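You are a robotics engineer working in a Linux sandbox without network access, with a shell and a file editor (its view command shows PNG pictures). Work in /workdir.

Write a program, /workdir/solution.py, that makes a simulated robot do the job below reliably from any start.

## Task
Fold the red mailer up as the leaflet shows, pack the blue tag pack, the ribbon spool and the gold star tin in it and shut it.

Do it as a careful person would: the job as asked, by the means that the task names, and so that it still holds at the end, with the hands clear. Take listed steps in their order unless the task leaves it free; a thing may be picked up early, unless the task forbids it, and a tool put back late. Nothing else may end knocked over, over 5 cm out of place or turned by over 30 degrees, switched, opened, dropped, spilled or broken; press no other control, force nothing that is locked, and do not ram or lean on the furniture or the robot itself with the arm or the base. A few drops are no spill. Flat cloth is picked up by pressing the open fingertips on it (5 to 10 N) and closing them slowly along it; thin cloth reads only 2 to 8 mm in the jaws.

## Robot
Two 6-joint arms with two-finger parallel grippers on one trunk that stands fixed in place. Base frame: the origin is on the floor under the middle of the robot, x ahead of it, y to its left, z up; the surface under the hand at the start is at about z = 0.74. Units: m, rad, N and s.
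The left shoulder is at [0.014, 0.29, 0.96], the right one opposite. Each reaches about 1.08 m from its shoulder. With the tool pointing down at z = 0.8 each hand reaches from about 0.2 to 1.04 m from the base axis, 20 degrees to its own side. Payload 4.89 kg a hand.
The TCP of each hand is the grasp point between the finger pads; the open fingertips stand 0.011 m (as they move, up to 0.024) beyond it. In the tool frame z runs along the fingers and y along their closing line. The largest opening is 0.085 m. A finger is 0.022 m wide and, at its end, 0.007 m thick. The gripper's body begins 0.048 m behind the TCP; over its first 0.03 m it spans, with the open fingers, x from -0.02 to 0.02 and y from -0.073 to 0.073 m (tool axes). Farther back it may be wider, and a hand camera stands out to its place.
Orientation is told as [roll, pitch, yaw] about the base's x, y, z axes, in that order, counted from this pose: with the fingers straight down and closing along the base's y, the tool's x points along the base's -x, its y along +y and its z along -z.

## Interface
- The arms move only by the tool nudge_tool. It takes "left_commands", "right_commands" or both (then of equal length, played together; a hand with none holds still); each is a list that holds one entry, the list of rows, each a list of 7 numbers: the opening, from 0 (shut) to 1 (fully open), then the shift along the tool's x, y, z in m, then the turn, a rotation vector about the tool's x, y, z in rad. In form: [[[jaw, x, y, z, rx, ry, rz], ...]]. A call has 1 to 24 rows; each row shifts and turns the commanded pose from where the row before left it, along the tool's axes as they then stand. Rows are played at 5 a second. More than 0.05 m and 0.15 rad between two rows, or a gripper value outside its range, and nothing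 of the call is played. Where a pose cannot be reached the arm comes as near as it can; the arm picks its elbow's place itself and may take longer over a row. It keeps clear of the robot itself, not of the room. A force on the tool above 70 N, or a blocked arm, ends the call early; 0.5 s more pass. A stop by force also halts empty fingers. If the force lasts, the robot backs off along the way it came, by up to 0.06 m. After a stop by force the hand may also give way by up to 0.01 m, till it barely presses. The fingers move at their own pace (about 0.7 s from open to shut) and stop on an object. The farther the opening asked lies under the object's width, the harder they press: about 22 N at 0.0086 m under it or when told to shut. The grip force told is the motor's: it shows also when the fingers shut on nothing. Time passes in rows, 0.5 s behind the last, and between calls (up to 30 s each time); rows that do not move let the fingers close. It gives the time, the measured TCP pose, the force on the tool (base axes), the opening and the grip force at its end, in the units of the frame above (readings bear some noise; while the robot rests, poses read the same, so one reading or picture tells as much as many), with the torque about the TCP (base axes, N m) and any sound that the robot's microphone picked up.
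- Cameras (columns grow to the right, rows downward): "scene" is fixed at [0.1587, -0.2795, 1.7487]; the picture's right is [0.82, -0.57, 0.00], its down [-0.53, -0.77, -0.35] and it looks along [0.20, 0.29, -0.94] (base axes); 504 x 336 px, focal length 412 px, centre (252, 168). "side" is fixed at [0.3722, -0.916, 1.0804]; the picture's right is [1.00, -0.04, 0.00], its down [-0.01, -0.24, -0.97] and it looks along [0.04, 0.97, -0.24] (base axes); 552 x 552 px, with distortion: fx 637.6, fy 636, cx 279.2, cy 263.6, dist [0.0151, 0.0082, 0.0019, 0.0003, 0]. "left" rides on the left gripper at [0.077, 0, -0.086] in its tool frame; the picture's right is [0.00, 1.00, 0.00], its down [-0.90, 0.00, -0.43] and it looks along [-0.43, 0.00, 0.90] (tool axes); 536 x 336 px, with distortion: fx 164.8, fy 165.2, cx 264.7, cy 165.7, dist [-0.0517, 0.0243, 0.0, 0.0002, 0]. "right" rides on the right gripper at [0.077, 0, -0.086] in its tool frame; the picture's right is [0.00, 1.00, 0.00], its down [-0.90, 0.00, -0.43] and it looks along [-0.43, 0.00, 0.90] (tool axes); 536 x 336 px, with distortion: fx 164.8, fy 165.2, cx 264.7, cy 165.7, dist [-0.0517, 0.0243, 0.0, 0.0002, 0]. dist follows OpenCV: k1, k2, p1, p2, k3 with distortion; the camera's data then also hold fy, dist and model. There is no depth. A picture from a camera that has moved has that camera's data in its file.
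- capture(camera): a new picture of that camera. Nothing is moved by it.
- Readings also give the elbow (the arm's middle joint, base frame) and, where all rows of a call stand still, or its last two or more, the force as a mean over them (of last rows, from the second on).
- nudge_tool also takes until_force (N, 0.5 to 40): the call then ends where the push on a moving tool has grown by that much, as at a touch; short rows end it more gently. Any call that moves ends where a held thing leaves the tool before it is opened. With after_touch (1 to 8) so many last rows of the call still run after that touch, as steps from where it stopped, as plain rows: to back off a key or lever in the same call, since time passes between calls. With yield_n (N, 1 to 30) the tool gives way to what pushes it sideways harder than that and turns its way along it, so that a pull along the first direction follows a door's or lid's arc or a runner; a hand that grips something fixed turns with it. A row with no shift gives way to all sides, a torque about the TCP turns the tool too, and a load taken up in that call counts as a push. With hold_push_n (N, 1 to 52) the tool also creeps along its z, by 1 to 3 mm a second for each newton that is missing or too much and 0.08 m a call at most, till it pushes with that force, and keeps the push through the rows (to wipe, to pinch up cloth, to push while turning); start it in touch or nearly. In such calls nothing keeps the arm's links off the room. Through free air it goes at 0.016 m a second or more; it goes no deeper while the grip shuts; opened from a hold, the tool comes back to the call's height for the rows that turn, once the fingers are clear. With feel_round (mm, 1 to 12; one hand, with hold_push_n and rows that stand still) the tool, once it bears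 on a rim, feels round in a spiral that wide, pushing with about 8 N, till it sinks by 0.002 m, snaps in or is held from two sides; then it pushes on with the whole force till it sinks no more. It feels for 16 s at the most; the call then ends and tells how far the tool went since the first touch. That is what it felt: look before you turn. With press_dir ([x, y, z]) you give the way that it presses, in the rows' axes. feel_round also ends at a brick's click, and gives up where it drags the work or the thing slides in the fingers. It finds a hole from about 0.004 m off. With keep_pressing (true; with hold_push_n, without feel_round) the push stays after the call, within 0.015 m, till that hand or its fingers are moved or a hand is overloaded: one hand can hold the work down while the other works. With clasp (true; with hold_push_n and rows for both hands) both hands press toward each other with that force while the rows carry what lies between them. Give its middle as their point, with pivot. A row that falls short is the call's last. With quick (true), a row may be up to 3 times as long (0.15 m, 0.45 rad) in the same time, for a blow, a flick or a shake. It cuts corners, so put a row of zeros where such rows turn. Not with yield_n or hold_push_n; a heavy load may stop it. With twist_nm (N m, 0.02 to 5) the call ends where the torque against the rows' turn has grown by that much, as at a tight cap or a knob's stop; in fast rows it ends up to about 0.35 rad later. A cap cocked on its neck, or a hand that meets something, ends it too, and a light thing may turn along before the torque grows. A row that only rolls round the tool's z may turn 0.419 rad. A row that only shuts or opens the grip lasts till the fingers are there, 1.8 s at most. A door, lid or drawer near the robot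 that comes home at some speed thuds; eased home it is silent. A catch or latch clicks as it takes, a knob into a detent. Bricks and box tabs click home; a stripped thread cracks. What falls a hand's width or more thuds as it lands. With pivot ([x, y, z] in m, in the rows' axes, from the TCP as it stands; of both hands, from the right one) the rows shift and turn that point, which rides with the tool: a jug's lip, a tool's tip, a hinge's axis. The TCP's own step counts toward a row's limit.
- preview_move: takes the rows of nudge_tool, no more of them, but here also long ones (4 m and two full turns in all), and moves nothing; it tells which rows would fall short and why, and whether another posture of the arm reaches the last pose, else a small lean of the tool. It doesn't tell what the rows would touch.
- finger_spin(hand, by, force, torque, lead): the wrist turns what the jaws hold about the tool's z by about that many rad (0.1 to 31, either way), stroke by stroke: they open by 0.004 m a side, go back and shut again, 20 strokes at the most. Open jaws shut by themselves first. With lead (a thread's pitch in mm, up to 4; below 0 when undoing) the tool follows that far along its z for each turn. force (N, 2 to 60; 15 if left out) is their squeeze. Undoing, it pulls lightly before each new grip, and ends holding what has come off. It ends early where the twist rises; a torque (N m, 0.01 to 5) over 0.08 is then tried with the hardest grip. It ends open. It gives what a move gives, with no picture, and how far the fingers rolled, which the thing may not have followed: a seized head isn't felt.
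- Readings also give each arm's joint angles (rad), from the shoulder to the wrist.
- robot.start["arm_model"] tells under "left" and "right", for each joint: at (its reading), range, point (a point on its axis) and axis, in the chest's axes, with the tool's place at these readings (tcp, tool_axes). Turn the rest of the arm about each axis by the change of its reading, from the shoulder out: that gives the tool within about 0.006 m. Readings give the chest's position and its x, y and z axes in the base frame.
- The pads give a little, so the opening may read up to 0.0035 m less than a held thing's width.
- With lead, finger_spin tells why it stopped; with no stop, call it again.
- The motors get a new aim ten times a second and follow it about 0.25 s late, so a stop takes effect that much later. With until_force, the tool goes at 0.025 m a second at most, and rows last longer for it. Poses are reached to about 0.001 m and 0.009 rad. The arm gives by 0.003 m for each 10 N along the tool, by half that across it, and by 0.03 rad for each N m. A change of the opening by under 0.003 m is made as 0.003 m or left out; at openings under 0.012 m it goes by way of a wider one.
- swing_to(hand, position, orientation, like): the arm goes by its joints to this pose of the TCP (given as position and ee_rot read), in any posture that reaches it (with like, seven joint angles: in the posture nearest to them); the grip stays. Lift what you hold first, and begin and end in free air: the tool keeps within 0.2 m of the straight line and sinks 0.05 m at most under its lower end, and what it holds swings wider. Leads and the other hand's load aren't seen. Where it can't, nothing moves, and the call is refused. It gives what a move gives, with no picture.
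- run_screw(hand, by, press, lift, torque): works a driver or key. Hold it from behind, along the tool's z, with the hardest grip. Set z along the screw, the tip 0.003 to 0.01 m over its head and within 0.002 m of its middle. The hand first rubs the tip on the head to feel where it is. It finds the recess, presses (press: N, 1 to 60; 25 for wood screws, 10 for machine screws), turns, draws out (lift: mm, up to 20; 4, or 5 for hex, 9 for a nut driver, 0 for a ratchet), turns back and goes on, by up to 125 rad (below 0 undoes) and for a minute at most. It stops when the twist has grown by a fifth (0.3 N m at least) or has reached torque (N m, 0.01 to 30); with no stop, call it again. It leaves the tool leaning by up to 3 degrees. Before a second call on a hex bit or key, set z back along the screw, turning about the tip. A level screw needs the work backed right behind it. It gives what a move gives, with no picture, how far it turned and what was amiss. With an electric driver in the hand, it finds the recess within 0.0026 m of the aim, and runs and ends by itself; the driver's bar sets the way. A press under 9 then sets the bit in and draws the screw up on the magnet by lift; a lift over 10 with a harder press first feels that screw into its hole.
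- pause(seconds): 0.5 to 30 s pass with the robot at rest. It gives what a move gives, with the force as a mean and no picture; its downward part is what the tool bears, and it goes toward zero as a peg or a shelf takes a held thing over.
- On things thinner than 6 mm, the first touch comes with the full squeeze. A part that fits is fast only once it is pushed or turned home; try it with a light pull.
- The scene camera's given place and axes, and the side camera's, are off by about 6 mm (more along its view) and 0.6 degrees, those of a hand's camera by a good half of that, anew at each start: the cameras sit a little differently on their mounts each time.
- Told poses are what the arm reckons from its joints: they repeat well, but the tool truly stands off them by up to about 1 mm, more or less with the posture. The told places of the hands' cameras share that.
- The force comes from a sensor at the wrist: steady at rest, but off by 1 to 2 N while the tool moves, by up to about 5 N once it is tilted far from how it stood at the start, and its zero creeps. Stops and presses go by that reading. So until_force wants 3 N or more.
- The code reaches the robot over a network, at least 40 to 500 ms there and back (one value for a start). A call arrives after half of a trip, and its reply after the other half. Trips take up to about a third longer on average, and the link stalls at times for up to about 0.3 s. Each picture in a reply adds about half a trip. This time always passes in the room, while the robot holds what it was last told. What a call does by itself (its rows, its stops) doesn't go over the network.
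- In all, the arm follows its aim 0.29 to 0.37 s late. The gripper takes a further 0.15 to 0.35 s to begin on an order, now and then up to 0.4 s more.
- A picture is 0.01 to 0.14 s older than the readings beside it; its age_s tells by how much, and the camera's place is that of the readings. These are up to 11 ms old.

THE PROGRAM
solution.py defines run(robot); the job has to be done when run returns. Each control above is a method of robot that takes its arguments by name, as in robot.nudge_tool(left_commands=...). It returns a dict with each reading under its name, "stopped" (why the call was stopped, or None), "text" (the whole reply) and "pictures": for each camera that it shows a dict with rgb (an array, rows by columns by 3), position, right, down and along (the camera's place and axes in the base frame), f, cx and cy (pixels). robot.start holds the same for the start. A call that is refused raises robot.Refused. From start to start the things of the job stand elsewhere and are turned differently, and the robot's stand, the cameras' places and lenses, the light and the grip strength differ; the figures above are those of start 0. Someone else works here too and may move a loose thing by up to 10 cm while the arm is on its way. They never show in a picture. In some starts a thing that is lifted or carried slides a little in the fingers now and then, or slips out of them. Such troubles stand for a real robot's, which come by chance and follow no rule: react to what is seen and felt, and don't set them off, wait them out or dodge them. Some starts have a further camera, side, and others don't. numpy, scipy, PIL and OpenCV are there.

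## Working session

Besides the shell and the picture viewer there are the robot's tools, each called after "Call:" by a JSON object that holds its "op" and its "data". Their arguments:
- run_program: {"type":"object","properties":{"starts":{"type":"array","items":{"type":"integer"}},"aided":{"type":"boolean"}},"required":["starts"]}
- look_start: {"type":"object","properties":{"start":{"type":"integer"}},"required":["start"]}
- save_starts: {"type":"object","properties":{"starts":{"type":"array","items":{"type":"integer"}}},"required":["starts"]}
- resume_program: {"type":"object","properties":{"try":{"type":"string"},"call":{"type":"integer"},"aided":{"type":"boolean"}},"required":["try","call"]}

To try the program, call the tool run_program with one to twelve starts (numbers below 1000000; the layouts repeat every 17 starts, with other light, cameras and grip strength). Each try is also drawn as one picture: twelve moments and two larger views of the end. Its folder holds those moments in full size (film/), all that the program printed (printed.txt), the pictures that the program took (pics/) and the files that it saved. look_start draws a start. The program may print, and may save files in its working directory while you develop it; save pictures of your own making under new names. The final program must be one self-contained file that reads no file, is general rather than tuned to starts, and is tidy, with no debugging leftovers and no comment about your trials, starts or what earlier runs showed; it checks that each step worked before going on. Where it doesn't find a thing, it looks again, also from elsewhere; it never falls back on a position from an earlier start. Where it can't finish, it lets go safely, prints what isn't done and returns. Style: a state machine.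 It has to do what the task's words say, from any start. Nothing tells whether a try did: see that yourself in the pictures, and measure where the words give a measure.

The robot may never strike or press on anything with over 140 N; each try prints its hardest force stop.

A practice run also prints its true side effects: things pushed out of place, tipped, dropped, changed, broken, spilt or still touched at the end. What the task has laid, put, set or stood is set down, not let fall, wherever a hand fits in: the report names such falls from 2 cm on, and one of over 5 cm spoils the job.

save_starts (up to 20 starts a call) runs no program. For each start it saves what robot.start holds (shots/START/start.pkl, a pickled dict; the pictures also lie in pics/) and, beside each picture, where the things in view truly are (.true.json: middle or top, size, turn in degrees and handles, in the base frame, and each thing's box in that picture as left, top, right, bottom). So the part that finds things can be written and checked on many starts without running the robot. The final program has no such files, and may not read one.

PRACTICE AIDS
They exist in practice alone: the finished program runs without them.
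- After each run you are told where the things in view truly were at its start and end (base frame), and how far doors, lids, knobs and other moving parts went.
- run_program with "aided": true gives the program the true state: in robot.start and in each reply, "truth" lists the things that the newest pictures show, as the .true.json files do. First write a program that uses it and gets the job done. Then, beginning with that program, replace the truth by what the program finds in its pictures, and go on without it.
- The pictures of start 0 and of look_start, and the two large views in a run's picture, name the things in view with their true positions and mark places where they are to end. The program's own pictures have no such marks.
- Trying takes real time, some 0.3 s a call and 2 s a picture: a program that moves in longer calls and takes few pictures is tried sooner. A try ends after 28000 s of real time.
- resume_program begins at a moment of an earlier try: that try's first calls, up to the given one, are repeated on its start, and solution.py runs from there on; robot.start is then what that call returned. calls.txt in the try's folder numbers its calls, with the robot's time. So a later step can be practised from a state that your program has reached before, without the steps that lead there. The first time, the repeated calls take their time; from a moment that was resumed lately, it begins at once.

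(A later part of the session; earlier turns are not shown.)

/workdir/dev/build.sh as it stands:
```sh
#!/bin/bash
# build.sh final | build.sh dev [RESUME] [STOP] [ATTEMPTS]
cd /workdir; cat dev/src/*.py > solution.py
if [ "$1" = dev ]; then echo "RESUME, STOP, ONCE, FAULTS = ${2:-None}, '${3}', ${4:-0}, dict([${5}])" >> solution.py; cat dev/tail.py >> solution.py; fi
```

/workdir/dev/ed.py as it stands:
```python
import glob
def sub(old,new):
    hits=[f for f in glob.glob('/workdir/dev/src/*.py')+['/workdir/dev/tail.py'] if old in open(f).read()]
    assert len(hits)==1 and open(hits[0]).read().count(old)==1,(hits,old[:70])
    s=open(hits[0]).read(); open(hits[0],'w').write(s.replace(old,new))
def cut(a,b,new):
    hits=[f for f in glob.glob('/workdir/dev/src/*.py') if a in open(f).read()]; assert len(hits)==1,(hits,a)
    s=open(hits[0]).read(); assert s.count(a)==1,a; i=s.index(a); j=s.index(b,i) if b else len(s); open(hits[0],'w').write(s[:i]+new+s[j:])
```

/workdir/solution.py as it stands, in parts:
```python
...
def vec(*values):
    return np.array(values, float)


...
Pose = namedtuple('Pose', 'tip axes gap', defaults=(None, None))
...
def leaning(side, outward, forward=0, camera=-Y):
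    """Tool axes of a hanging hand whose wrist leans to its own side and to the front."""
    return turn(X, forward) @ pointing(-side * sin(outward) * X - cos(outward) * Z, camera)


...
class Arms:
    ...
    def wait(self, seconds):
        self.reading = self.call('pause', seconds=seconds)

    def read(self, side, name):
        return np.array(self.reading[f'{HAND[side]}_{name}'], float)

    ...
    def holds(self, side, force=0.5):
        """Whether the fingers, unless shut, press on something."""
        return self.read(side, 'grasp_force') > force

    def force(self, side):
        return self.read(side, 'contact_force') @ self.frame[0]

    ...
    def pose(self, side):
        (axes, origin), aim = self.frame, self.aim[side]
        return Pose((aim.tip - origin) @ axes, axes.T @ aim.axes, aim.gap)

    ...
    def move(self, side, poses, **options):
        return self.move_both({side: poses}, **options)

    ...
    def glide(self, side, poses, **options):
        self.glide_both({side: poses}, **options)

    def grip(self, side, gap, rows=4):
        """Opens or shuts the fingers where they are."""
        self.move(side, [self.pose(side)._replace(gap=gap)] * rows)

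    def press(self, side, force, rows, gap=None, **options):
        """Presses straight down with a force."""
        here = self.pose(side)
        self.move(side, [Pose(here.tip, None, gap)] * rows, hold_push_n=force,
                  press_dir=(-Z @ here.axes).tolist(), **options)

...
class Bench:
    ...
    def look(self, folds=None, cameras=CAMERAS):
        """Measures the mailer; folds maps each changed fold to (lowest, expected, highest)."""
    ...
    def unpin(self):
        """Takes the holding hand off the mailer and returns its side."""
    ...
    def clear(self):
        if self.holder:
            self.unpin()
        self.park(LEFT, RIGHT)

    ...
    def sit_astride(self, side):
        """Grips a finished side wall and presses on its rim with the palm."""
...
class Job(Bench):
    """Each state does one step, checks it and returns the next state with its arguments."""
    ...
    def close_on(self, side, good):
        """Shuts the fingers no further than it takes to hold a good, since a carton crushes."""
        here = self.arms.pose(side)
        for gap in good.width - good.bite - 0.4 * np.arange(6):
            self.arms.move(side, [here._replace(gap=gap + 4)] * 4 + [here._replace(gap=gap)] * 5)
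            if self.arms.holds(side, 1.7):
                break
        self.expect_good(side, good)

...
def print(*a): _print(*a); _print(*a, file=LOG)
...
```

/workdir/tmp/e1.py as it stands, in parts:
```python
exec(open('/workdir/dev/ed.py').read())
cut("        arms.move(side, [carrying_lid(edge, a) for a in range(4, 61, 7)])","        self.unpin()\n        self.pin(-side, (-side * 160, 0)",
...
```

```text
truly, at the end (base frame, m): red mailer middle [0.652, 0.214, 0.741], turned -102.0 degrees; blue tag pack middle [0.667, 0.254, 0.751], turned 173.0 degrees; red mailer inside top [0.656, 0.213, 0.743], turned -102.0 degrees; ribbon spool middle [0.677, 0.19, 0.751], turned 178.0 degrees; gold star tin middle [0.623, 0.202, 0.751], turned 178.0 degrees; red mailer right wall top middle [0.633, 0.126, 0.814], turned to 92.7 degrees (shut 90.0, open 0.0); red mailer left wall top middle [0.671, 0.302, 0.814], turned to 93.0 degrees (shut 90.0, open 0.0); red mailer right front ear middle [0.599, 0.134, 0.777], turned to 89.6 degrees (shut 90.0, open 0.0); red mailer left front ear middle [0.638, 0.31, 0.777], turned to 89.5 degrees (shut 90.0, open 0.0); red mailer right outer wall middle [0.632, 0.123, 0.778], turned to 89.6 degrees (shut 90.0, open 0.0); red mailer left outer wall middle [0.672, 0.306, 0.778], turned to 89.6 degrees (shut 90.0, open 0.0); red mailer right lid wing middle [0.636, 0.137, 0.785], turned to 96.5 degrees (shut 90.0, open 0.0); red mailer left lid wing middle [0.67, 0.292, 0.785], turned to 95.1 degrees (shut 90.0, open 0.0); red mailer right inner wall middle [0.633, 0.13, 0.778], turned to 86.7 degrees (shut 90.0, open 0.0); red mailer left inner wall middle [0.67, 0.299, 0.778], turned to 86.4 degrees (shut 90.0, open 0.0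); red mailer right back ear middle [0.665, 0.119, 0.776], turned to 89.6 degrees (shut 90.0, open 0.0)
truly, parts that move: red mailer left back ear turns from 90 (shut) to 0 (open) degrees: 0 at the start, -74.5 to 151.1 on the way, 89.6 at the end; red mailer left lid wing turns from 90 (shut) to 0 (open) degrees: 0 at the start, 0 to 163.6 on the way, 95.1 at the end; red mailer back wall turns from 90 (shut) to 0 (open) degrees: -0 at the start, -0 to 161.4 on the way, 91 at the end; red mailer lid turns from 90 (shut) to 0 (open) degrees: 0 at the start, -3.7 to 91.2 on the way, 91.2 at the end; red mailer left outer wall turns from 90 (shut) to 0 (open) degrees: 0 at the start, 0 to 90.4 on the way, 89.6 at the end; red mailer right inner wall turns from 90 (shut) to 0 (open) degrees: -0 at the start, -0 to 127.1 on the way, 86.7 at the end; red mailer left wall top turns from 90 (shut) to 0 (open) degrees: 0 at the start, -3.8 to 94.9 on the way, 93 at the end; red mailer tuck flap turns from 90 (shut) to 0 (open) degrees: 0 at the start, -6.7 to 107.3 on the way, 88.5 at the end
search
survey
raise lid
set wall back wall
raise front
  setback: the edge slipped off the finger
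raise front
set wall front wall
fold ears right
fold ears left
raise side left
roll side left
raise side right
roll side right
pack blue tag pack
make room
make room
pack ribbon spool
pack gold star tin
fold wing left
fold wing right
bend flap
shut lid
inspect
The mailer is folded, packed and shut.

start 303: the program ran to its end; ended at 659 s after 344 calls; force stops 0; side effects: none; picture: runs/062_start303/film.png
truly, at the start (base frame, m): red mailer middle [0.447, 0.252, 0.741], turned -84.0 degrees; blue tag pack middle [0.574, -0.131, 0.756], turned -86.0 degrees; red mailer inside top [0.451, 0.253, 0.743], turned -84.0 degrees; ribbon spool middle [0.394, -0.143, 0.756], turned -86.0 degrees; gold star tin middle [0.484, -0.137, 0.756], turned -86.0 degrees; goods board middle [0.484, -0.137, 0.744], turned -86.0 degrees; red mailer back wall middle [0.545, 0.262, 0.741], turned to -0.0 degrees (shut 90.0, open 0.0); red mailer right back ear middle [0.555, 0.145, 0.741], turned to 0.0 degrees (shut 90.0, open 0.0); red mailer right outer wall middle [0.46, 0.123, 0.741], turned to 0.0 degrees (shut 90.0, open 0.0); red mailer lid middle [0.641, 0.272, 0.741], turned to -0.0 degrees (shut 90.0, open 0.0); red mailer left back ear middle [0.531, 0.379, 0.741], turned to 0.0 degrees (shut 90.0, open 0.0); red mailer right wall top middle [0.464, 0.083, 0.741], turned to 0.0 degrees (shut 90.0, open 0.0); red mailer right lid wing middle [0.652, 0.163, 0.741], turned to 0.0 degrees (shut 90.0, open 0.0); red mailer front wall middle [0.35, 0.242, 0.741], turned to 0.0 degrees (shut 90.0, open 0.0); red mailer left outer wall middle [0.434, 0.382, 0.741], turned to 0.0 degrees (shut 90.0, open 0.0); red mailer right front ear middle [0.363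, 0.126, 0.741], turned to -0.0 degrees (shut 90.0, open 0.0)
truly, at the end (base frame, m): red mailer middle [0.62, 0.235, 0.741], turned -89.0 degrees; blue tag pack middle [0.625, 0.277, 0.751], turned 6.0 degrees; red mailer inside top [0.624, 0.235, 0.743], turned -89.0 degrees; ribbon spool middle [0.65, 0.217, 0.751], turned -87.0 degrees; gold star tin middle [0.596, 0.216, 0.751], turned -87.0 degrees; red mailer left wall top middle [0.619, 0.325, 0.814], turned to 92.8 degrees (shut 90.0, open 0.0); red mailer right wall top middle [0.621, 0.145, 0.814], turned to 93.0 degrees (shut 90.0, open 0.0); red mailer right front ear middle [0.587, 0.144, 0.777], turned to 89.6 degrees (shut 90.0, open 0.0); red mailer left front ear middle [0.585, 0.325, 0.777], turned to 89.5 degrees (shut 90.0, open 0.0); red mailer left outer wall middle [0.619, 0.328, 0.778], turned to 89.6 degrees (shut 90.0, open 0.0); red mailer right outer wall middle [0.621, 0.141, 0.778], turned to 89.6 degrees (shut 90.0, open 0.0); red mailer left lid wing middle [0.62, 0.314, 0.785], turned to 94.9 degrees (shut 90.0, open 0.0); red mailer right lid wing middle [0.622, 0.156, 0.785], turned to 97.2 degrees (shut 90.0, open 0.0); red mailer left inner wall middle [0.619, 0.321, 0.778], turned to 86.6 degrees (shut 90.0, open 0.0); red mailer right inner wall middle [0.621, 0.148, 0.778], turned to 86.4 degrees (shut 90.0, open 0.0); red mailer left back ear middle [0.652, 0.325, 0.776], turned to 89.6 degrees (shut 90.0, open 0.0)
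truly, parts that move: red mailer back wall turns from 90 (shut) to 0 (open) degrees: -0 at the start, -0 to 161.6 on the way, 91 at the end; red mailer right back ear turns from 90 (shut) to 0 (open) degrees: 0 at the start, -75.2 to 150.8 on the way, 89.6 at the end; red mailer right outer wall turns from 90 (shut) to 0 (open) degrees: 0 at the start, 0 to 90.4 on the way, 89.6 at the end; red mailer lid turns from 90 (shut) to 0 (open) degrees: -0 at the start, -3.5 to 91.2 on the way, 91.2 at the end; red mailer left back ear turns from 90 (shut) to 0 (open) degrees: 0 at the start, -75.2 to 150.8 on the way, 89.6 at the end; red mailer right wall top turns from 90 (shut) to 0 (open) degrees: 0 at the start, -3.9 to 94.2 on the way, 93 at the end; red mailer right lid wing turns from 90 (shut) to 0 (open) degrees: 0 at the start, 0 to 166.7 on the way, 97.2 at the end; red mailer front wall turns from 90 (shut) to 0 (open) degrees: 0 at the start, 0 to 160.4 on the way, 89.3 at the end
search
survey
raise lid
set wall back wall
raise front
set wall front wall
fold ears right
fold ears left
raise side left
roll side left
raise side right
roll side right
pack blue tag pack
make room
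make room
pack ribbon spool
pack gold star tin
fold wing left
fold wing right
bend flap
shut lid
inspect
The mailer is folded, packed and shut.

start 304: the program ran to its end; ended at 738 s after 344 calls; force stops 0; side effects: none; picture: runs/062_start304/film.png
truly, at the start (base frame, m): red mailer middle [0.407, 0.256, 0.741], turned -68.0 degrees; blue tag pack middle [0.56, -0.115, 0.756], turned -92.0 degrees; red mailer inside top [0.41, 0.258, 0.743], turned -68.0 degrees; ribbon spool middle [0.38, -0.108, 0.756], turned -92.0 degrees; gold star tin middle [0.47, -0.111, 0.756], turned -92.0 degrees; red mailer left lid wing middle [0.546, 0.43, 0.741], turned to 0.0 degrees (shut 90.0, open 0.0); red mailer lid middle [0.587, 0.329, 0.741], turned to -0.0 degrees (shut 90.0, open 0.0); red mailer left back ear middle [0.453, 0.401, 0.741], turned to 0.0 degrees (shut 90.0, open 0.0); red mailer back wall middle [0.498, 0.293, 0.741], turned to -0.0 degrees (shut 90.0, open 0.0); goods board middle [0.47, -0.111, 0.744], turned -92.0 degrees; red mailer tuck flap middle [0.673, 0.363, 0.741], turned to -0.0 degrees (shut 90.0, open 0.0); red mailer left outer wall middle [0.358, 0.377, 0.741], turned to 0.0 degrees (shut 90.0, open 0.0); red mailer right lid wing middle [0.628, 0.227, 0.741], turned to 0.0 degrees (shut 90.0, open 0.0); red mailer left wall top middle [0.343, 0.414, 0.741], turned to 0.0 degrees (shut 90.0, open 0.0); red mailer right inner wall middle [0.485, 0.062, 0.741], turned to 0.0 degrees (shut 90.0, open 0.0); red mailer right back ear middle [0.54, 0.183, 0.741], turned to 0.0 degrees (shut 90.0, open 0.0)
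truly, at the end (base frame, m): red mailer middle [0.63, 0.235, 0.741], turned -95.0 degrees; blue tag pack middle [0.637, 0.277, 0.751], turned 0.0 degrees; red mailer inside top [0.634, 0.235, 0.743], turned -95.0 degrees; ribbon spool middle [0.657, 0.215, 0.751], turned -89.0 degrees; gold star tin middle [0.603, 0.219, 0.751], turned -94.0 degrees; red mailer left wall top middle [0.638, 0.325, 0.814], turned to 93.6 degrees (shut 90.0, open 0.0); red mailer right wall top middle [0.622, 0.145, 0.814], turned to 92.7 degrees (shut 90.0, open 0.0); red mailer left front ear middle [0.603, 0.328, 0.777], turned to 89.6 degrees (shut 90.0, open 0.0); red mailer right front ear middle [0.588, 0.148, 0.777], turned to 89.6 degrees (shut 90.0, open 0.0); red mailer left outer wall middle [0.638, 0.328, 0.778], turned to 89.6 degrees (shut 90.0, open 0.0); red mailer right outer wall middle [0.622, 0.142, 0.778], turned to 89.6 degrees (shut 90.0, open 0.0); red mailer left lid wing middle [0.638, 0.314, 0.785], turned to 95.6 degrees (shut 90.0, open 0.0); red mailer right lid wing middle [0.624, 0.157, 0.785], turned to 98.7 degrees (shut 90.0, open 0.0); red mailer left inner wall middle [0.637, 0.321, 0.778], turned to 85.8 degrees (shut 90.0, open 0.0); red mailer right inner wall middle [0.622, 0.149, 0.778], turned to 86.7 degrees (shut 90.0, open 0.0); red mailer left back ear middle [0.671, 0.322, 0.776], turned to 89.6 degrees (shut 90.0, open 0.0)
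truly, parts that move: red mailer left lid wing turns from 90 (shut) to 0 (open) degrees: 0 at the start, 0 to 164.7 on the way, 95.6 at the end; red mailer lid turns from 90 (shut) to 0 (open) degrees: -0 at the start, -3.5 to 91.2 on the way, 91.2 at the end; red mailer left back ear turns from 90 (shut) to 0 (open) degrees: 0 at the start, -74.2 to 153.4 on the way, 89.6 at the end; red mailer back wall turns from 90 (shut) to 0 (open) degrees: -0 at the start, -0 to 161.2 on the way, 91 at the end; red mailer tuck flap turns from 90 (shut) to 0 (open) degrees: -0 at the start, -7.3 to 114.3 on the way, 88.5 at the end; red mailer left outer wall turns from 90 (shut) to 0 (open) degrees: 0 at the start, 0 to 90.4 on the way, 89.6 at the end; red mailer right lid wing turns from 90 (shut) to 0 (open) degrees: 0 at the start, 0 to 169 on the way, 98.7 at the end; red mailer left wall top turns from 90 (shut) to 0 (open) degrees: 0 at the start, -4.1 to 94.9 on the way, 93.6 at the end
search
survey
raise lid
set wall back wall
raise front
set wall front wall
fold ears right
fold ears left
raise side left
roll side left
raise side right
roll side right
pack blue tag pack
make room
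make room
pack ribbon spool
pack gold star tin
fold wing left
fold wing right
bend flap
shut lid
inspect
The mailer is folded, packed and shut.

start 306: the program ran to its end; ended at 684 s after 373 calls; force stops 0; side effects: none; picture: runs/062_start306/film.png
truly, at the start (base frame, m): red mailer middle [0.33, 0.094, 0.741], turned -75.0 degrees; blue tag pack middle [0.455, -0.27, 0.756], turned -78.0 degrees; red mailer inside top [0.334, 0.095, 0.743], turned -75.0 degrees; ribbon spool middle [0.279, -0.308, 0.756], turned -78.0 degrees; gold star tin middle [0.367, -0.289, 0.756], turned -78.0 degrees; red mailer right lid wing middle [0.547, 0.04, 0.741], turned to 0.0 degrees (shut 90.0, open 0.0); red mailer lid middle [0.518, 0.146, 0.741], turned to -0.0 degrees (shut 90.0, open 0.0); red mailer right back ear middle [0.454, 0.006, 0.741], turned to 0.0 degrees (shut 90.0, open 0.0); red mailer tuck flap middle [0.607, 0.17, 0.741], turned to -0.0 degrees (shut 90.0, open 0.0); red mailer back wall middle [0.425, 0.12, 0.741], turned to -0.0 degrees (shut 90.0, open 0.0); mailer leaflet middle [0.817, 0.146, 0.873], turned -84.0 degrees; goods board middle [0.367, -0.289, 0.744], turned -78.0 degrees; red mailer left lid wing middle [0.489, 0.251, 0.741], turned to 0.0 degrees (shut 90.0, open 0.0); red mailer right outer wall middle [0.364, -0.031, 0.741], turned to 0.0 degrees (shut 90.0, open 0.0); red mailer right wall top middle [0.375, -0.07, 0.741], turned to 0.0 degrees (shut 90.0, open 0.0); red mailer left back ear middle [0.392, 0.233, 0.741], turned to 0.0 degrees (shut 90.0, open 0.0)
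truly, at the end (base frame, m): red mailer middle [0.55, 0.083, 0.741], turned -94.0 degrees; blue tag pack middle [0.558, 0.125, 0.751], turned 0.0 degrees; red mailer inside top [0.554, 0.083, 0.743], turned -94.0 degrees; ribbon spool middle [0.578, 0.062, 0.751], turned 42.0 degrees; gold star tin middle [0.525, 0.065, 0.751], turned -83.0 degrees; red mailer left wall top middle [0.555, 0.173, 0.814], turned to 93.0 degrees (shut 90.0, open 0.0); red mailer right wall top middle [0.544, -0.007, 0.814], turned to 92.8 degrees (shut 90.0, open 0.0); red mailer left front ear middle [0.521, 0.175, 0.777], turned to 89.6 degrees (shut 90.0, open 0.0); red mailer right front ear middle [0.51, -0.004, 0.777], turned to 89.6 degrees (shut 90.0, open 0.0); red mailer left outer wall middle [0.555, 0.177, 0.778], turned to 89.6 degrees (shut 90.0, open 0.0); red mailer left lid wing middle [0.556, 0.162, 0.785], turned to 95.5 degrees (shut 90.0, open 0.0); red mailer right outer wall middle [0.544, -0.01, 0.778], turned to 89.6 degrees (shut 90.0, open 0.0); red mailer right lid wing middle [0.546, 0.004, 0.785], turned to 95.4 degrees (shut 90.0, open 0.0); red mailer left inner wall middle [0.555, 0.17, 0.778], turned to 86.5 degrees (shut 90.0, open 0.0); red mailer right inner wall middle [0.544, -0.003, 0.778], turned to 86.6 degrees (shut 90.0, open 0.0); red mailer left back ear middle [0.588, 0.171, 0.776], turned to 89.6 degrees (shut 90.0, open 0.0)
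truly, parts that move: red mailer right lid wing turns from 90 (shut) to 0 (open) degrees: 0 at the start, 0 to 163.6 on the way, 95.4 at the end; red mailer lid turns from 90 (shut) to 0 (open) degrees: -0 at the start, -3.6 to 91.2 on the way, 91.2 at the end; red mailer right back ear turns from 90 (shut) to 0 (open) degrees: 0 at the start, -74.8 to 151.7 on the way, 89.6 at the end; red mailer tuck flap turns from 90 (shut) to 0 (open) degrees: -0 at the start, -6.7 to 107.3 on the way, 88.5 at the end; red mailer back wall turns from 90 (shut) to 0 (open) degrees: -0 at the start, -0 to 161.5 on the way, 91 at the end; red mailer left lid wing turns from 90 (shut) to 0 (open) degrees: 0 at the start, 0 to 165 on the way, 95.5 at the end; red mailer right outer wall turns from 90 (shut) to 0 (open) degrees: 0 at the start, -0.1 to 90.4 on the way, 89.6 at the end; red mailer right wall top turns from 90 (shut) to 0 (open) degrees: 0 at the start, -3.9 to 94.4 on the way, 92.8 at the end
search
survey
raise lid
set wall back wall
raise front
set wall front wall
fold ears right
fold ears left
raise side left
roll side left
raise side right
roll side right
pack blue tag pack
make room
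make room
pack ribbon spool
  setback: a finger came down on something by the ribbon spool; spread it away
pack ribbon spool
pack gold star tin
fold wing left
fold wing right
bend flap
shut lid
inspect
The mailer is folded, packed and shut.

start 307: the program ran to its end; ended at 769 s after 348 calls; force stops 0; side effects: none; picture: runs/062_start307/film.png
truly, at the start (base frame, m): red mailer middle [0.365, 0.1, 0.741], turned -62.0 degrees; blue tag pack middle [0.505, -0.225, 0.756], turned -96.0 degrees; red mailer inside top [0.369, 0.101, 0.743], turned -62.0 degrees; ribbon spool middle [0.326, -0.207, 0.756], turned -96.0 degrees; gold star tin middle [0.415, -0.216, 0.756], turned -96.0 degrees; red mailer right lid wing middle [0.588, 0.095, 0.741], turned to 0.0 degrees (shut 90.0, open 0.0); red mailer tuck flap middle [0.618, 0.236, 0.741], turned to -0.0 degrees (shut 90.0, open 0.0); red mailer lid middle [0.536, 0.192, 0.741], turned to -0.0 degrees (shut 90.0, open 0.0); red mailer right back ear middle [0.506, 0.042, 0.741], turned to 0.0 degrees (shut 90.0, open 0.0); mailer leaflet middle [0.911, 0.114, 0.873], turned -95.0 degrees; red mailer back wall middle [0.452, 0.146, 0.741], turned to -0.0 degrees (shut 90.0, open 0.0); red mailer left lid wing middle [0.485, 0.288, 0.741], turned to 0.0 degrees (shut 90.0, open 0.0); red mailer left back ear middle [0.395, 0.249, 0.741], turned to 0.0 degrees (shut 90.0, open 0.0); red mailer right outer wall middle [0.427, -0.015, 0.741], turned to 0.0 degrees (shut 90.0, open 0.0); red mailer right wall top middle [0.446, -0.05, 0.741], turned to 0.0 degrees (shut 90.0, open 0.0); red mailer right inner wall middle [0.464, -0.085, 0.741], turned to 0.0 degrees (shut 90.0,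 open 0.0)
truly, at the end (base frame, m): red mailer middle [0.611, 0.133, 0.741], turned -89.0 degrees; blue tag pack middle [0.614, 0.174, 0.751], turned -176.0 degrees; red mailer inside top [0.615, 0.133, 0.743], turned -89.0 degrees; ribbon spool middle [0.64, 0.115, 0.751], turned -97.0 degrees; gold star tin middle [0.587, 0.114, 0.751], turned -97.0 degrees; red mailer right wall top middle [0.612, 0.043, 0.814], turned to 92.6 degrees (shut 90.0, open 0.0); red mailer left wall top middle [0.609, 0.223, 0.814], turned to 92.9 degrees (shut 90.0, open 0.0); red mailer right front ear middle [0.578, 0.042, 0.777], turned to 89.5 degrees (shut 90.0, open 0.0); red mailer left front ear middle [0.575, 0.223, 0.777], turned to 89.6 degrees (shut 90.0, open 0.0); red mailer right outer wall middle [0.612, 0.04, 0.778], turned to 89.6 degrees (shut 90.0, open 0.0); red mailer left outer wall middle [0.609, 0.227, 0.778], turned to 89.6 degrees (shut 90.0, open 0.0); red mailer right lid wing middle [0.613, 0.054, 0.785], turned to 96.4 degrees (shut 90.0, open 0.0); red mailer left lid wing middle [0.611, 0.212, 0.785], turned to 95.5 degrees (shut 90.0, open 0.0); red mailer right inner wall middle [0.612, 0.047, 0.778], turned to 86.8 degrees (shut 90.0, open 0.0); red mailer left inner wall middle [0.609, 0.219, 0.778], turned to 86.6 degrees (shut 90.0, open 0.0); red mailer right back ear middle [0.645, 0.043, 0.776], turned to 89.6 degrees (shut 90.0, open 0.0)
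truly, parts that move: red mailer right lid wing turns from 90 (shut) to 0 (open) degrees: 0 at the start, 0 to 165.3 on the way, 96.4 at the end; red mailer tuck flap turns from 90 (shut) to 0 (open) degrees: -0 at the start, -6.5 to 111.2 on the way, 88.5 at the end; red mailer lid turns from 90 (shut) to 0 (open) degrees: -0 at the start, -3.5 to 91.2 on the way, 91.2 at the end; red mailer right back ear turns from 90 (shut) to 0 (open) degrees: 0 at the start, -74.4 to 152.1 on the way, 89.6 at the end; red mailer back wall turns from 90 (shut) to 0 (open) degrees: -0 at the start, -0 to 161.3 on the way, 91 at the end; red mailer left lid wing turns from 90 (shut) to 0 (open) degrees: 0 at the start, 0 to 163.7 on the way, 95.5 at the end; red mailer left back ear turns from 90 (shut) to 0 (open) degrees: 0 at the start, -74.4 to 151.8 on the way, 89.6 at the end; red mailer right outer wall turns from 90 (shut) to 0 (open) degrees: 0 at the start, -1 to 90.4 on the way, 89.6 at the end
search
survey
raise lid
set wall back wall
raise front
set wall front wall
fold ears right
fold ears left
raise side left
roll side left
raise side right
roll side right
pack blue tag pack
make room
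make room
pack ribbon spool
pack gold star tin
fold wing left
fold wing right
bend flap
shut lid
inspect
The mailer is folded, packed and shut.

start 308: the program ran to its end; ended at 761 s after 386 calls; force stops 3, the hardest at 86 N; side effects: none; picture: runs/062_start308/film.png
truly, at the start (base frame, m): red mailer middle [0.338, 0.141, 0.741], turned -96.0 degrees; blue tag pack middle [0.492, -0.188, 0.756], turned -92.0 degrees; red mailer inside top [0.342, 0.141, 0.743], turned -96.0 degrees; ribbon spool middle [0.312, -0.181, 0.756], turned -92.0 degrees; gold star tin middle [0.402, -0.185, 0.756], turned -92.0 degrees; red mailer lid middle [0.531, 0.121, 0.741], turned to -0.0 degrees (shut 90.0, open 0.0); red mailer tuck flap middle [0.623, 0.112, 0.741], turned to -0.0 degrees (shut 90.0, open 0.0); red mailer left lid wing middle [0.543, 0.23, 0.741], turned to 0.0 degrees (shut 90.0, open 0.0); red mailer back wall middle [0.435, 0.131, 0.741], turned to -0.0 degrees (shut 90.0, open 0.0); red mailer right lid wing middle [0.52, 0.012, 0.741], turned to 0.0 degrees (shut 90.0, open 0.0); red mailer left back ear middle [0.446, 0.248, 0.741], turned to 0.0 degrees (shut 90.0, open 0.0); mailer leaflet middle [0.798, 0.071, 0.873], turned -94.0 degrees; red mailer right back ear middle [0.422, 0.014, 0.741], turned to 0.0 degrees (shut 90.0, open 0.0); goods board middle [0.402, -0.185, 0.744], turned -92.0 degrees; red mailer left outer wall middle [0.351, 0.271, 0.741], turned to 0.0 degrees (shut 90.0, open 0.0); red mailer right outer wall middle [0.324, 0.012, 0.741], turned to 0.0 degrees (shut 90.0, open 0.0)
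truly, at the end (base frame, m): red mailer middle [0.508, 0.203, 0.741], turned -95.0 degrees; blue tag pack middle [0.534, 0.242, 0.751], turned -5.0 degrees; red mailer inside top [0.512, 0.203, 0.743], turned -95.0 degrees; ribbon spool middle [0.539, 0.179, 0.751], turned -91.0 degrees; gold star tin middle [0.488, 0.187, 0.751], turned -92.0 degrees; red mailer right wall top middle [0.5, 0.113, 0.814], turned to 92.4 degrees (shut 90.0, open 0.0); red mailer left wall top middle [0.517, 0.293, 0.814], turned to 93.4 degrees (shut 90.0, open 0.0); red mailer right front ear middle [0.466, 0.117, 0.777], turned to 89.5 degrees (shut 90.0, open 0.0); red mailer left front ear middle [0.483, 0.296, 0.777], turned to 89.6 degrees (shut 90.0, open 0.0); red mailer right outer wall middle [0.499, 0.11, 0.778], turned to 89.6 degrees (shut 90.0, open 0.0); red mailer left lid wing middle [0.517, 0.285, 0.785], turned to 89.2 degrees (shut 90.0, open 0.0); red mailer left outer wall middle [0.517, 0.296, 0.778], turned to 89.6 degrees (shut 90.0, open 0.0); red mailer right lid wing middle [0.502, 0.126, 0.785], turned to 99.2 degrees (shut 90.0, open 0.0); red mailer right inner wall middle [0.5, 0.117, 0.778], turned to 87.0 degrees (shut 90.0, open 0.0); red mailer left inner wall middle [0.516, 0.289, 0.778], turned to 86.0 degrees (shut 90.0, open 0.0); red mailer right back ear middle [0.533, 0.11, 0.776], turned to 89.6 degrees (shut 90.0, open 0.0)
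truly, parts that move: red mailer lid turns from 90 (shut) to 0 (open) degrees: -0 at the start, -4.4 to 91.2 on the way, 91.2 at the end; red mailer tuck flap turns from 90 (shut) to 0 (open) degrees: -0 at the start, -6.9 to 107.8 on the way, 88.5 at the end; red mailer left lid wing turns from 90 (shut) to 0 (open) degrees: 0 at the start, 0 to 164.8 on the way, 89.2 at the end; red mailer back wall turns from 90 (shut) to 0 (open) degrees: -0 at the start, -0 to 161.5 on the way, 91 at the end; red mailer right lid wing turns from 90 (shut) to 0 (open) degrees: 0 at the start, 0 to 171.4 on the way, 99.2 at the end; red mailer left back ear turns from 90 (shut) to 0 (open) degrees: 0 at the start, -75 to 151.2 on the way, 89.6 at the end; red mailer right back ear turns from 90 (shut) to 0 (open) degrees: 0 at the start, -75 to 153.1 on the way, 89.6 at the end; red mailer left outer wall turns from 90 (shut) to 0 (open) degrees: 0 at the start, 0 to 90.4 on the way, 89.6 at the end
search
survey
raise lid
set wall back wall
raise front
set wall front wall
fold ears right
fold ears left
raise side left
roll side left
raise side right
roll side right
pack blue tag pack
make room
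make room
pack ribbon spool
pack gold star tin
fold wing left
fold wing right
  setback: stopped in row 5 (left hand): the force on the tool passed its limit at 77 N (the readings are from after the stop); the commanded pose is now the measured one
fold wing right
  setback: stopped in row 5 (left hand): the force on the tool passed its limit at 86 N (the readings are from after the stop); the commanded pose is now the measured one
fold wing right
  setback: stopped in row 8 (left hand): the force on the tool passed its limit at 84 N (the readings are from after the stop); the commanded pose is now the measured one
fold wing right
bend flap
shut lid
inspect
The mailer is folded, packed and shut.

start 309: the program ran to its end; ended at 824 s after 343 calls; force stops 0; side effects: none; picture: runs/062_start309/film.png
truly, at the start (base frame, m): red mailer middle [0.382, 0.091, 0.741], turned -62.0 degrees; blue tag pack middle [0.529, -0.259, 0.756], turned -92.0 degrees; red mailer inside top [0.385, 0.093, 0.743], turned -62.0 degrees; ribbon spool middle [0.349, -0.253, 0.756], turned -92.0 degrees; gold star tin middle [0.439, -0.256, 0.756], turned -92.0 degrees; red mailer tuck flap middle [0.635, 0.227, 0.741], turned to -0.0 degrees (shut 90.0, open 0.0); red mailer right lid wing middle [0.605, 0.087, 0.741], turned to 0.0 degrees (shut 90.0, open 0.0); red mailer lid middle [0.553, 0.184, 0.741], turned to -0.0 degrees (shut 90.0, open 0.0); goods board middle [0.439, -0.256, 0.744], turned -92.0 degrees; red mailer back wall middle [0.468, 0.138, 0.741], turned to -0.0 degrees (shut 90.0, open 0.0); red mailer left lid wing middle [0.502, 0.28, 0.741], turned to 0.0 degrees (shut 90.0, open 0.0); red mailer right back ear middle [0.523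, 0.034, 0.741], turned to 0.0 degrees (shut 90.0, open 0.0); red mailer left back ear middle [0.411, 0.241, 0.741], turned to 0.0 degrees (shut 90.0, open 0.0); mailer leaflet middle [0.911, -0.009, 0.873], turned -94.0 degrees; red mailer right outer wall middle [0.444, -0.023, 0.741], turned to 0.0 degrees (shut 90.0, open 0.0); red mailer right inner wall middle [0.481, -0.093, 0.741], turned to 0.0 degrees (shut 90.0, open 0.0)
truly, at the end (base frame, m): red mailer middle [0.6, 0.094, 0.741], turned -94.0 degrees; blue tag pack middle [0.606, 0.136, 0.751], turned 2.0 degrees; red mailer inside top [0.604, 0.094, 0.743], turned -94.0 degrees; ribbon spool middle [0.629, 0.075, 0.751], turned -61.0 degrees; gold star tin middle [0.574, 0.079, 0.751], turned -87.0 degrees; red mailer right wall top middle [0.593, 0.004, 0.814], turned to 92.7 degrees (shut 90.0, open 0.0); red mailer left wall top middle [0.606, 0.184, 0.814], turned to 93.0 degrees (shut 90.0, open 0.0); red mailer right front ear middle [0.559, 0.007, 0.777], turned to 89.6 degrees (shut 90.0, open 0.0); red mailer left front ear middle [0.572, 0.187, 0.777], turned to 89.6 degrees (shut 90.0, open 0.0); red mailer right outer wall middle [0.593, 0.001, 0.778], turned to 89.6 degrees (shut 90.0, open 0.0); red mailer left outer wall middle [0.607, 0.188, 0.778], turned to 89.6 degrees (shut 90.0, open 0.0); red mailer right lid wing middle [0.595, 0.016, 0.785], turned to 98.4 degrees (shut 90.0, open 0.0); red mailer left lid wing middle [0.607, 0.174, 0.785], turned to 94.7 degrees (shut 90.0, open 0.0); red mailer right inner wall middle [0.594, 0.008, 0.778], turned to 86.7 degrees (shut 90.0, open 0.0); red mailer left inner wall middle [0.606, 0.181, 0.778], turned to 86.4 degrees (shut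 90.0, open 0.0); red mailer right back ear middle [0.626, 0.002, 0.776], turned to 89.6 degrees (shut 90.0, open 0.0)
truly, parts that move: red mailer tuck flap turns from 90 (shut) to 0 (open) degrees: -0 at the start, -6 to 114.3 on the way, 88.5 at the end; red mailer right lid wing turns from 90 (shut) to 0 (open) degrees: 0 at the start, 0 to 167.5 on the way, 98.4 at the end; red mailer lid turns from 90 (shut) to 0 (open) degrees: -0 at the start, -3.8 to 91.2 on the way, 91.2 at the end; red mailer back wall turns from 90 (shut) to 0 (open) degrees: -0 at the start, -0 to 161.4 on the way, 91 at the end; red mailer left lid wing turns from 90 (shut) to 0 (open) degrees: 0 at the start, 0 to 161.6 on the way, 94.7 at the end; red mailer right back ear turns from 90 (shut) to 0 (open) degrees: 0 at the start, -74.9 to 152.7 on the way, 89.6 at the end; red mailer left back ear turns from 90 (shut) to 0 (open) degrees: 0 at the start, -74.9 to 150.7 on the way, 89.6 at the end; red mailer right outer wall turns from 90 (shut) to 0 (open) degrees: 0 at the start, 0 to 90.4 on the way, 89.6 at the end
search
survey
raise lid
set wall back wall
raise front
set wall front wall
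fold ears right
fold ears left
raise side left
roll side left
raise side right
roll side right
pack blue tag pack
make room
make room
pack ribbon spool
pack gold star tin
fold wing left
fold wing right
bend flap
shut lid
inspect
The mailer is folded, packed and shut.
```

```bash
cd /workdir
sed -n "/=== ('pack', 'ribbon spool')/,/=== ('pack', 'gold/p" runs/062_start301/log.txt | grep -v -E "find|fit|preview" | cut -c1-170; echo; sed -n "/=== ('fold_wing', -1)/,/=== ('bend_flap/p" runs/062_start308/log.txt | cut -c1-150 | head -60
```

```text
=== ('pack', 'ribbon spool') after call 231
#232 park:862 t456 r(170.1,-50.8,200.6) 
   saw x=583 y=135 yaw=-93 B=89 tk=17 F=88 agree 0.92
#237 look_for:1384 t460 r(399.8,-19.7,199.7) w85.1 g0.0 
#243 approach:1397 t465 r(363.7,-239.5,74.6) w85.1 g0.0 
#245 pick:1474 t466 r(369.1,-250.1,34.1) w67.3 g0.0 
#246 pick:1475 t469 r(368.7,-249.5,11.2) F(-0,-0,2) w67.3 g0.0 TOUCH 
#247 pick:1481 t470 r(369.7,-249.0,14.0) w67.3 g0.0 
#248 close_on:1492 t473 r(369.7,-249.6,14.3) w53.6 g16.1 
#249 pick:1484 t475 r(369.2,-250.2,107.1) w53.6 g15.8 
#250 set_down:1514 t479 r(17.2,-4.1,109.1) w47.1 g0.1 LEFT 
  setback: stopped in row 14 (right hand): the held thing left the tool; the commanded pose is now the measured one
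#251 put_back:987 t480 l(-168.8,-48.2,200.1) r(17.2,-4.1,109.2) w47.1 g0.1 
#252 withdraw:1001 t482 r(16.9,-4.2,109.2) w63.1 g0.2 
#253 withdraw:1004 t484 r(18.0,-17.9,162.7) w63.1 g0.1 
#254 park:862 t486 r(169.6,-50.0,199.7) 
pack ribbon spool
=== ('pack', 'ribbon spool') after call 254
   saw x=583 y=135 yaw=-93 B=89 tk=17 F=87 agree 0.91
pack gold star tin
=== ('pack', 'gold star tin') after call 259

=== ('fold_wing', -1) after call 276
#277 park:862 t539 r(169.7,-50.4,200.1) 
#278 sit_astride:919 t542 r(90.7,-4.3,24.5) w29.9 g0.0 
#279 sit_astride:921 t544 r(89.8,-4.3,16.3) F(0,-0,10) w29.9 g0.0 
#280 sit_astride:922 t546 r(90.5,-3.9,15.9) F(1,4,8) w9.2 g37.2 
#281 sit_astride:923 t548 r(89.9,-3.6,15.3) F(3,-2,28) w9.2 g36.7 
   saw x=531 y=199 yaw=-94 B=89 tk=15 F=88 agree 0.94
#284 fold_wing:1529 t551 l(-131.3,88.1,125.3) F(-3,1,0) 
#285 fold_wing:1531 t555 l(-40.3,43.9,125.1) F(-3,-1,2) 
#286 fold_wing:1533 t560 l(-40.4,44.0,125.1) F(-2,-1,1) r(90.7,-3.5,14.7) F(2,5,24) w9.2 g37.0 
#287 fold_wing:1534 t563 l(-136.1,-12.5,175.2) 
#288 park:862 t565 l(-170.6,-50.0,199.5) 
#289 unpin:877 t567 r(90.0,-3.8,15.2) F(-1,3,24) w29.9 g0.1 
#290 unpin:878 t569 r(92.4,-17.7,29.6) w29.9 g0.0 
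#291 unpin:879 t570 r(90.2,-54.0,114.1) w29.9 g0.1 
#292 park:862 t572 r(169.9,-50.7,200.0) 
   saw x=529 y=198 yaw=-95 B=89 tk=15 F=87 Lw=96 agree 0.91
fold wing right
=== ('fold_wing', 1) after call 295
#296 sit_astride:919 t577 l(-90.6,-5.4,25.1) F(3,0,2) w30.4 g0.1 
#297 sit_astride:921 t579 l(-90.6,-5.5,17.0) F(3,1,2) w30.4 g0.1 
#298 sit_astride:922 t582 l(-90.6,-5.1,16.3) F(3,1,2) w9.2 g36.8 
#299 sit_astride:923 t583 l(-91.0,-5.6,15.9) F(3,-10,36) w9.2 g37.1 
   saw x=527 y=200 yaw=-95 B=89 tk=14 F=89 agree 0.93
#302 fold_wing:1529 t586 r(164.3,54.6,201.3) stopped in row 5 (left hand): the force on the tool passed its limit at 77 N (the readings are from after
  setback: stopped in row 5 (left hand): the force on the tool passed its limit at 77 N (the readings are from after the stop); the commanded pose is 
#303 withdraw:1004 t588 r(191.1,51.4,246.4) 
#304 withdraw:1007 t590 r(190.0,-40.6,245.9) 
#305 park:862 t591 r(170.1,-49.5,199.8) 
#306 unpin:877 t594 l(-89.1,-4.4,15.8) F(2,1,8) w29.9 g0.1 
#307 unpin:878 t595 l(-89.2,-17.1,41.7) w29.9 g0.1 
#308 unpin:879 t597 l(-89.1,-55.8,113.7) F(2,1,2) w29.9 g0.2 
#309 park:862 t599 l(-169.6,-49.2,200.0) 
fold wing right
=== ('fold_wing', 1) after call 309
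#310 sit_astride:919 t602 l(-89.5,-5.9,24.1) F(3,1,2) w29.9 g0.1 
#311 sit_astride:921 t604 l(-89.6,-6.2,16.7) F(2,0,4) w29.9 g0.0 
#312 sit_astride:922 t606 l(-89.6,-6.1,16.0) F(2,0,2) w9.2 g37.0 
#313 sit_astride:923 t608 l(-89.6,-6.9,15.1) F(4,-8,43) w9.2 g37.1 
   saw x=524 y=201 yaw=-95 B=90 tk=14 F=89 agree 0.90
#316 fold_wing:1529 t610 r(162.8,57.3,201.9) F(-0,-2,1) stopped in row 5 (left hand): the force on the tool passed its limit at 86 N (the readings are
  setback: stopped in row 5 (left hand): the force on the tool passed its limit at 86 N (the readings are from after the stop); the commanded pose is 
#317 withdraw:1004 t612 r(190.6,54.0,246.5) 
#318 withdraw:1007 t614 r(189.5,-39.7,246.5) 
#319 park:862 t616 r(170.0,-50.7,200.2) 
#320 unpin:877 t618 l(-89.3,-3.2,16.0) F(2,0,9) w29.9 g0.1 
#321 unpin:878 t619 l(-89.3,-16.9,40.6) F(2,0,1) w29.9 g0.1 
#322 unpin:879 t621 l(-88.6,-53.2,113.7) F(3,-0,2) w29.9 g0.1 
#323 park:862 t623 l(-170.4,-49.9,200.0) 
fold wing right
=== ('fold_wing', 1) after call 323
#324 sit_astride:919 t626 l(-89.6,-4.8,24.9) F(3,0,2) w30.4 g0.1 
#325 sit_astride:921 t628 l(-89.4,-4.9,17.2) F(2,-1,2) w30.4 g0.1 
#326 sit_astride:922 t630 l(-89.4,-4.5,16.5) F(2,-3,6) w9.2 g36.9 
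#327 sit_astride:923 t632 l(-89.4,-5.9,15.5) F(3,-3,37) w9.2 g36.7 
   saw x=521 y=202 yaw=-95 B=90 tk=13 F=89 agree 0.91
#330 fold_wing:1529 t635 r(131.8,89.4,125.1) stopped in row 8 (left hand): the force on the tool passed its limit at 84 N (the readings are from after
  setback: stopped in row 8 (left hand): the force on the tool passed its limit at 84 N (the readings are from after the stop); the commanded pose is 
#331 withdraw:1004 t637 r(168.2,89.2,161.5) 
#332 withdraw:1007 t640 r(190.3,-40.4,161.6) 
```

```bash
cd /workdir && grep -h "close_on" runs/062_start*/log.txt | awk '{print $(NF-1),$NF}' | paste - - - ; grep -A14 "=== ('raise_front" runs/062_start302/log.txt | grep crease | cut -c1-150
```

```text
w44.9 g1.4	g23.3 LEFT	w44.9 g4.4
w53.4 g16.5	w49.9 g17.3	w44.8 g1.6
w44.8 g3.2	w53.6 g16.1	w50.2 g17.7
w44.9 g1.4	g0.6 LEFT	g1.5 LEFT
w44.5 g6.3	w53.4 g20.4	w49.5 g17.5
w45.0 g1.8	w53.9 g19.8	w49.9 g20.4
w44.8 g1.7	w44.8 g3.4	w54.1 g17.7
w49.9 g17.4	w44.8 g1.5	g2.3 LEFT
w43.9 g1.4	w43.9 g2.5	w53.3 g17.9
w50.0 g17.9	g0.8 LEFT	w44.9 g1.9
w53.6 g16.7	w49.7 g16.3	w44.9 g1.8
w54.1 g17.5	w49.9 g17.3	w44.8 g1.5
w44.8 g2.7	w54.0 g17.0	w50.2 g18.4
#63 crease:946 t141 r(34.6,-128.3,32.1) w26.9 g0.1 
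#65 crease:954 t147 r(34.7,-118.2,2.8) F(2,-8,2) w26.1 g4.0 
#66 crease:957 t151 r(35.1,-81.0,54.4) w25.0 g0.1 
#67 crease:960 t153 r(34.7,-121.3,45.3) w25.0 g0.2 
#84 crease:946 t185 r(36.0,-127.9,31.8) w26.1 g0.0 
#86 crease:954 t190 r(34.7,-118.3,2.8) F(2,-10,2) w27.7 g4.2 
#87 crease:957 t194 r(34.9,-86.4,59.9) F(4,-13,11) w28.1 g6.4 
#88 crease:960 t196 r(34.6,-121.7,45.1) w26.1 g0.0 
```

```bash
cd /workdir && for s in 300 302 306 307 304; do echo $s; awk "/=== \('pack', 'blue/,/=== \('make_room/" runs/062_start$s/log.txt | grep -E "close_on|pick:148|set_down" | sed -E 's/ [rl]\([^)]*\)//; s/:[0-9]+//' | cut -c1-80 | tr '\n' ';'; echo; done; sed -n "/^#332/,/=== ('shut_lid/p" runs/062_start308/log.txt | cut -c1-130 | sed -n '7,40p'; grep -h "sit_astride:923" runs/062*/log.txt | grep -o "[rl](.*F([^)]*)" | tr '\n' ' '
```

```text
300
#213 pick t425 w58.5 g0.1 ;#214 close_on t428 w44.9 g1.4 ;#215 close_on t431 w44.1 g23.3 LEFT ;#216 close_on t433 w44.9 g4.4 ;#217 pick t435 w44.9 g3.9 ;#218 set_down t439 w44.9 g4.8 ;#219 set_down t441 w44.9 g4.8 ;#220 set_down t443 w44.9 g4.3 TOUCH ;#221 set_down t445 w51.1 g0.1 ;#222 set_down t447 w51.1 g0.1 ;
302
#234 pick t509 w58.5 g0.0 ;#235 close_on t513 w44.9 g1.4 ;#236 close_on t516 w53.4 g0.6 LEFT ;#237 close_on t518 w52.3 g1.5 LEFT ;#238 close_on t521 w44.5 g6.3 ;#239 pick t524 w44.5 g6.5 ;#240 set_down t528 w44.5 g7.1 ;#241 set_down t529 w44.5 g6.9 ;#242 set_down t532 w44.5 g7.1 TOUCH ;#243 set_down t533 w51.1 g0.1 ;#244 set_down t536 w51.1 g0.0 ;
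306
#213 pick t417 w58.3 g0.2 ;#214 close_on t419 w44.8 g1.5 ;#215 close_on t423 w43.9 g2.3 LEFT ;#216 close_on t424 w43.9 g1.4 ;#217 close_on t426 w43.9 g2.5 ;#218 pick t428 w43.9 g3.5 ;#219 set_down t432 w43.9 g3.2 ;#220 set_down t434 w43.9 g3.2 ;#221 set_down t436 w43.9 g2.8 TOUCH ;#222 set_down t438 w50.8 g0.1 ;#223 set_down t440 w50.8 g0.1 ;
307
#213 pick t487 w58.4 g0.2 ;#214 close_on t490 w53.6 g0.8 LEFT ;#215 close_on t492 w44.9 g1.9 ;#216 pick t494 w44.9 g2.2 ;#217 set_down t499 w44.9 g1.2 ;#218 set_down t500 w44.9 g2.3 ;#219 set_down t503 w44.9 g1.3 TOUCH ;#220 set_down t505 w50.8 g0.0 ;#221 set_down t508 w50.8 g0.0 ;
304
#213 pick t473 w58.2 g0.1 ;#214 close_on t476 w44.8 g1.7 ;#215 close_on t479 w44.8 g3.4 ;#216 pick t482 w44.8 g2.8 ;#217 set_down t486 w44.8 g3.5 ;#218 set_down t488 w44.8 g3.3 ;#219 set_down t490 w44.8 g3.0 TOUCH ;#220 set_down t492 w51.5 g0.0 ;#221 set_down t494 w51.5 g0.1 ;
fold wing right
=== ('fold_wing', 1) after call 337
#338 sit_astride:919 t652 l(-89.9,-4.0,25.4) F(3,-0,2) w29.9 g0.1 
#339 sit_astride:921 t654 l(-90.1,-4.5,17.7) F(3,0,2) w29.9 g0.0 
#340 sit_astride:922 t656 l(-90.1,-4.3,17.0) F(3,0,2) w9.2 g37.2 
#341 sit_astride:923 t658 l(-90.1,-4.1,16.8) F(3,-2,27) w9.2 g36.6 
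   saw x=519 y=203 yaw=-96 B=89 tk=13 F=89 agree 0.92
#344 fold_wing:1529 t661 r(132.2,88.3,125.2) 
#345 fold_wing:1531 t665 r(39.2,44.5,125.1) 
#346 fold_wing:1533 t671 l(-90.2,-4.3,14.6) F(2,4,3) w9.7 g36.2 r(38.9,44.4,125.2) 
#347 fold_wing:1534 t673 r(135.8,-12.8,175.2) F(0,-2,1) 
#348 park:862 t675 r(170.3,-49.7,200.0) 
#349 unpin:877 t677 l(-89.3,-5.5,15.7) F(4,-1,26) w29.9 g0.1 
#350 unpin:878 t679 l(-89.1,-16.8,35.4) F(3,1,2) w29.9 g0.0 
#351 unpin:879 t680 l(-89.2,-52.9,115.5) F(2,0,2) w29.9 g0.0 
#352 park:862 t683 l(-169.7,-50.4,200.6) 
   saw x=508 y=204 yaw=-95 B=89 tk=15 F=88 Rw=100 agree 0.90
bend flap
=== ('bend_flap',) after call 355
#356 park:862 t685 l(-170.0,-49.5,199.3) 
#357 park:862 t686 r(169.0,-50.1,200.0) 
#358 hold:909 t690 l(-130.4,-30.4,125.1) 
#359 pin:867 t691 l(-96.8,-15.4,79.9) 
#360 pin:868 t693 l(-96.9,-15.0,72.4) F(-0,-7,33) 
   saw x=508 y=204 yaw=-95 B=89 tk=13 F=88 agree 0.92
#363 bend_flap:1553 t699 r(20.6,52.3,236.8) w60.5 g0.1 
#364 bend_flap:1554 t702 r(20.2,50.9,237.7) F(2,0,2) w2.8 g31.6 
#365 bend_flap:1556 t706 r(20.0,16.3,196.2) F(1,-1,3) w3.2 g31.2 
#366 bend_flap:1557 t711 r(170.2,-30.1,270.5) w34.0 g0.0 
#367 park:862 t715 r(170.2,-50.4,200.5) 
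   saw x=509 y=204 yaw=-95 B=90 tk=46 F=88 agree 0.90
shut lid
=== ('shut_lid',) after call 370
r(89.7,-5.1,15.5) F(1,-3,26) l(-89.9,-5.5,15.2) F(-1,1,25) r(89.8,-5.3,15.3) F(4,-5,24) l(-89.2,-5.0,15.3) F(-1,1,25) r(88.7,-4.6,15.1) F(4,-4,25) l(-89.5,-4.3,14.8) F(0,2,26) r(89.5,-4.1,15.8) F(1,2,24) l(-90.5,-5.3,19.8) F(-0,-2,25) r(89.3,-4.1,15.5) F(1,-2,25) l(-90.4,-4.8,20.6) F(0,-7,25) r(89.4,-3.3,15.4) F(-1,4,23) l(-89.8,-6.6,14.9) F(-2,-9,29) r(90.0,-5.1,15.7) F(-1,-3,24) l(-90.5,-5.4,15.0) F(3,2,24) r(89.9,-3.6,15.3) F(3,-2,28) l(-91.0,-5.6,15.9) F(3,-10,36) l(-89.6,-6.9,15.1) F(4,-8,43) l(-89.4,-5.9,15.5) F(3,-3,37) l(-90.1,-4.1,16.8) F(3,-2,27) r(89.6,-4.8,16.2) F(3,0,24) l(-89.8,-4.2,15.6) F(-1,-5,25) 
```

```bash
cd /workdir && python3 - <<'E'
exec(open('/workdir/dev/ed.py').read())
sub("self.arms.holds(side, 1.7):","self.arms.holds(side, 0.8):")
E
dev/build.sh dev "(62,295,308)" 'bend_flap' 1 ''
cat >> solution.py <<'E'

def _fw(self, side):
    arms, h = self.arms, -side
    def watch(tag, n=8):
        out = []
        for _ in range(n):
            arms.wait(0.5); out.append(f"{arms.force(h)[2]:.0f}")
        print(tag, *out, 'z %.1f' % (1000 * arms.read(h, 'position')[2]))
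    self.clear()
    self.sit_astride(h); self.holder = h, 'astride'
    watch('keep')
    self.unpin()
    axes = leaning(h, 0, 27)
    arms.glide(h, [Pose(vec(h * 90, -3, 21) - back * axes[:, 2], axes, 30) for back in (110, 4)])
    arms.press(h, 10, 8); print('pressed', arms.force(h), arms.pose(h).tip)
    watch('after press', 2)
    arms.grip(h, 0, 6); watch('gripped', 2)
    for k in range(2):
        d = (25 - arms.force(h)[2]) / 4
        arms.move(h, [Pose(arms.pose(h).tip - d * Z)] * 2); watch('preload %.1f' % d, 4)
    self.holder = h, 'astride'
    self.hold = lambda *a: None
    self.look(cameras=('left', 'right'))
    return Job._fw0(self, side)
Job._fw0 = Job.fold_wing; Job.fold_wing = _fw
E
```

```text
(no output)
```

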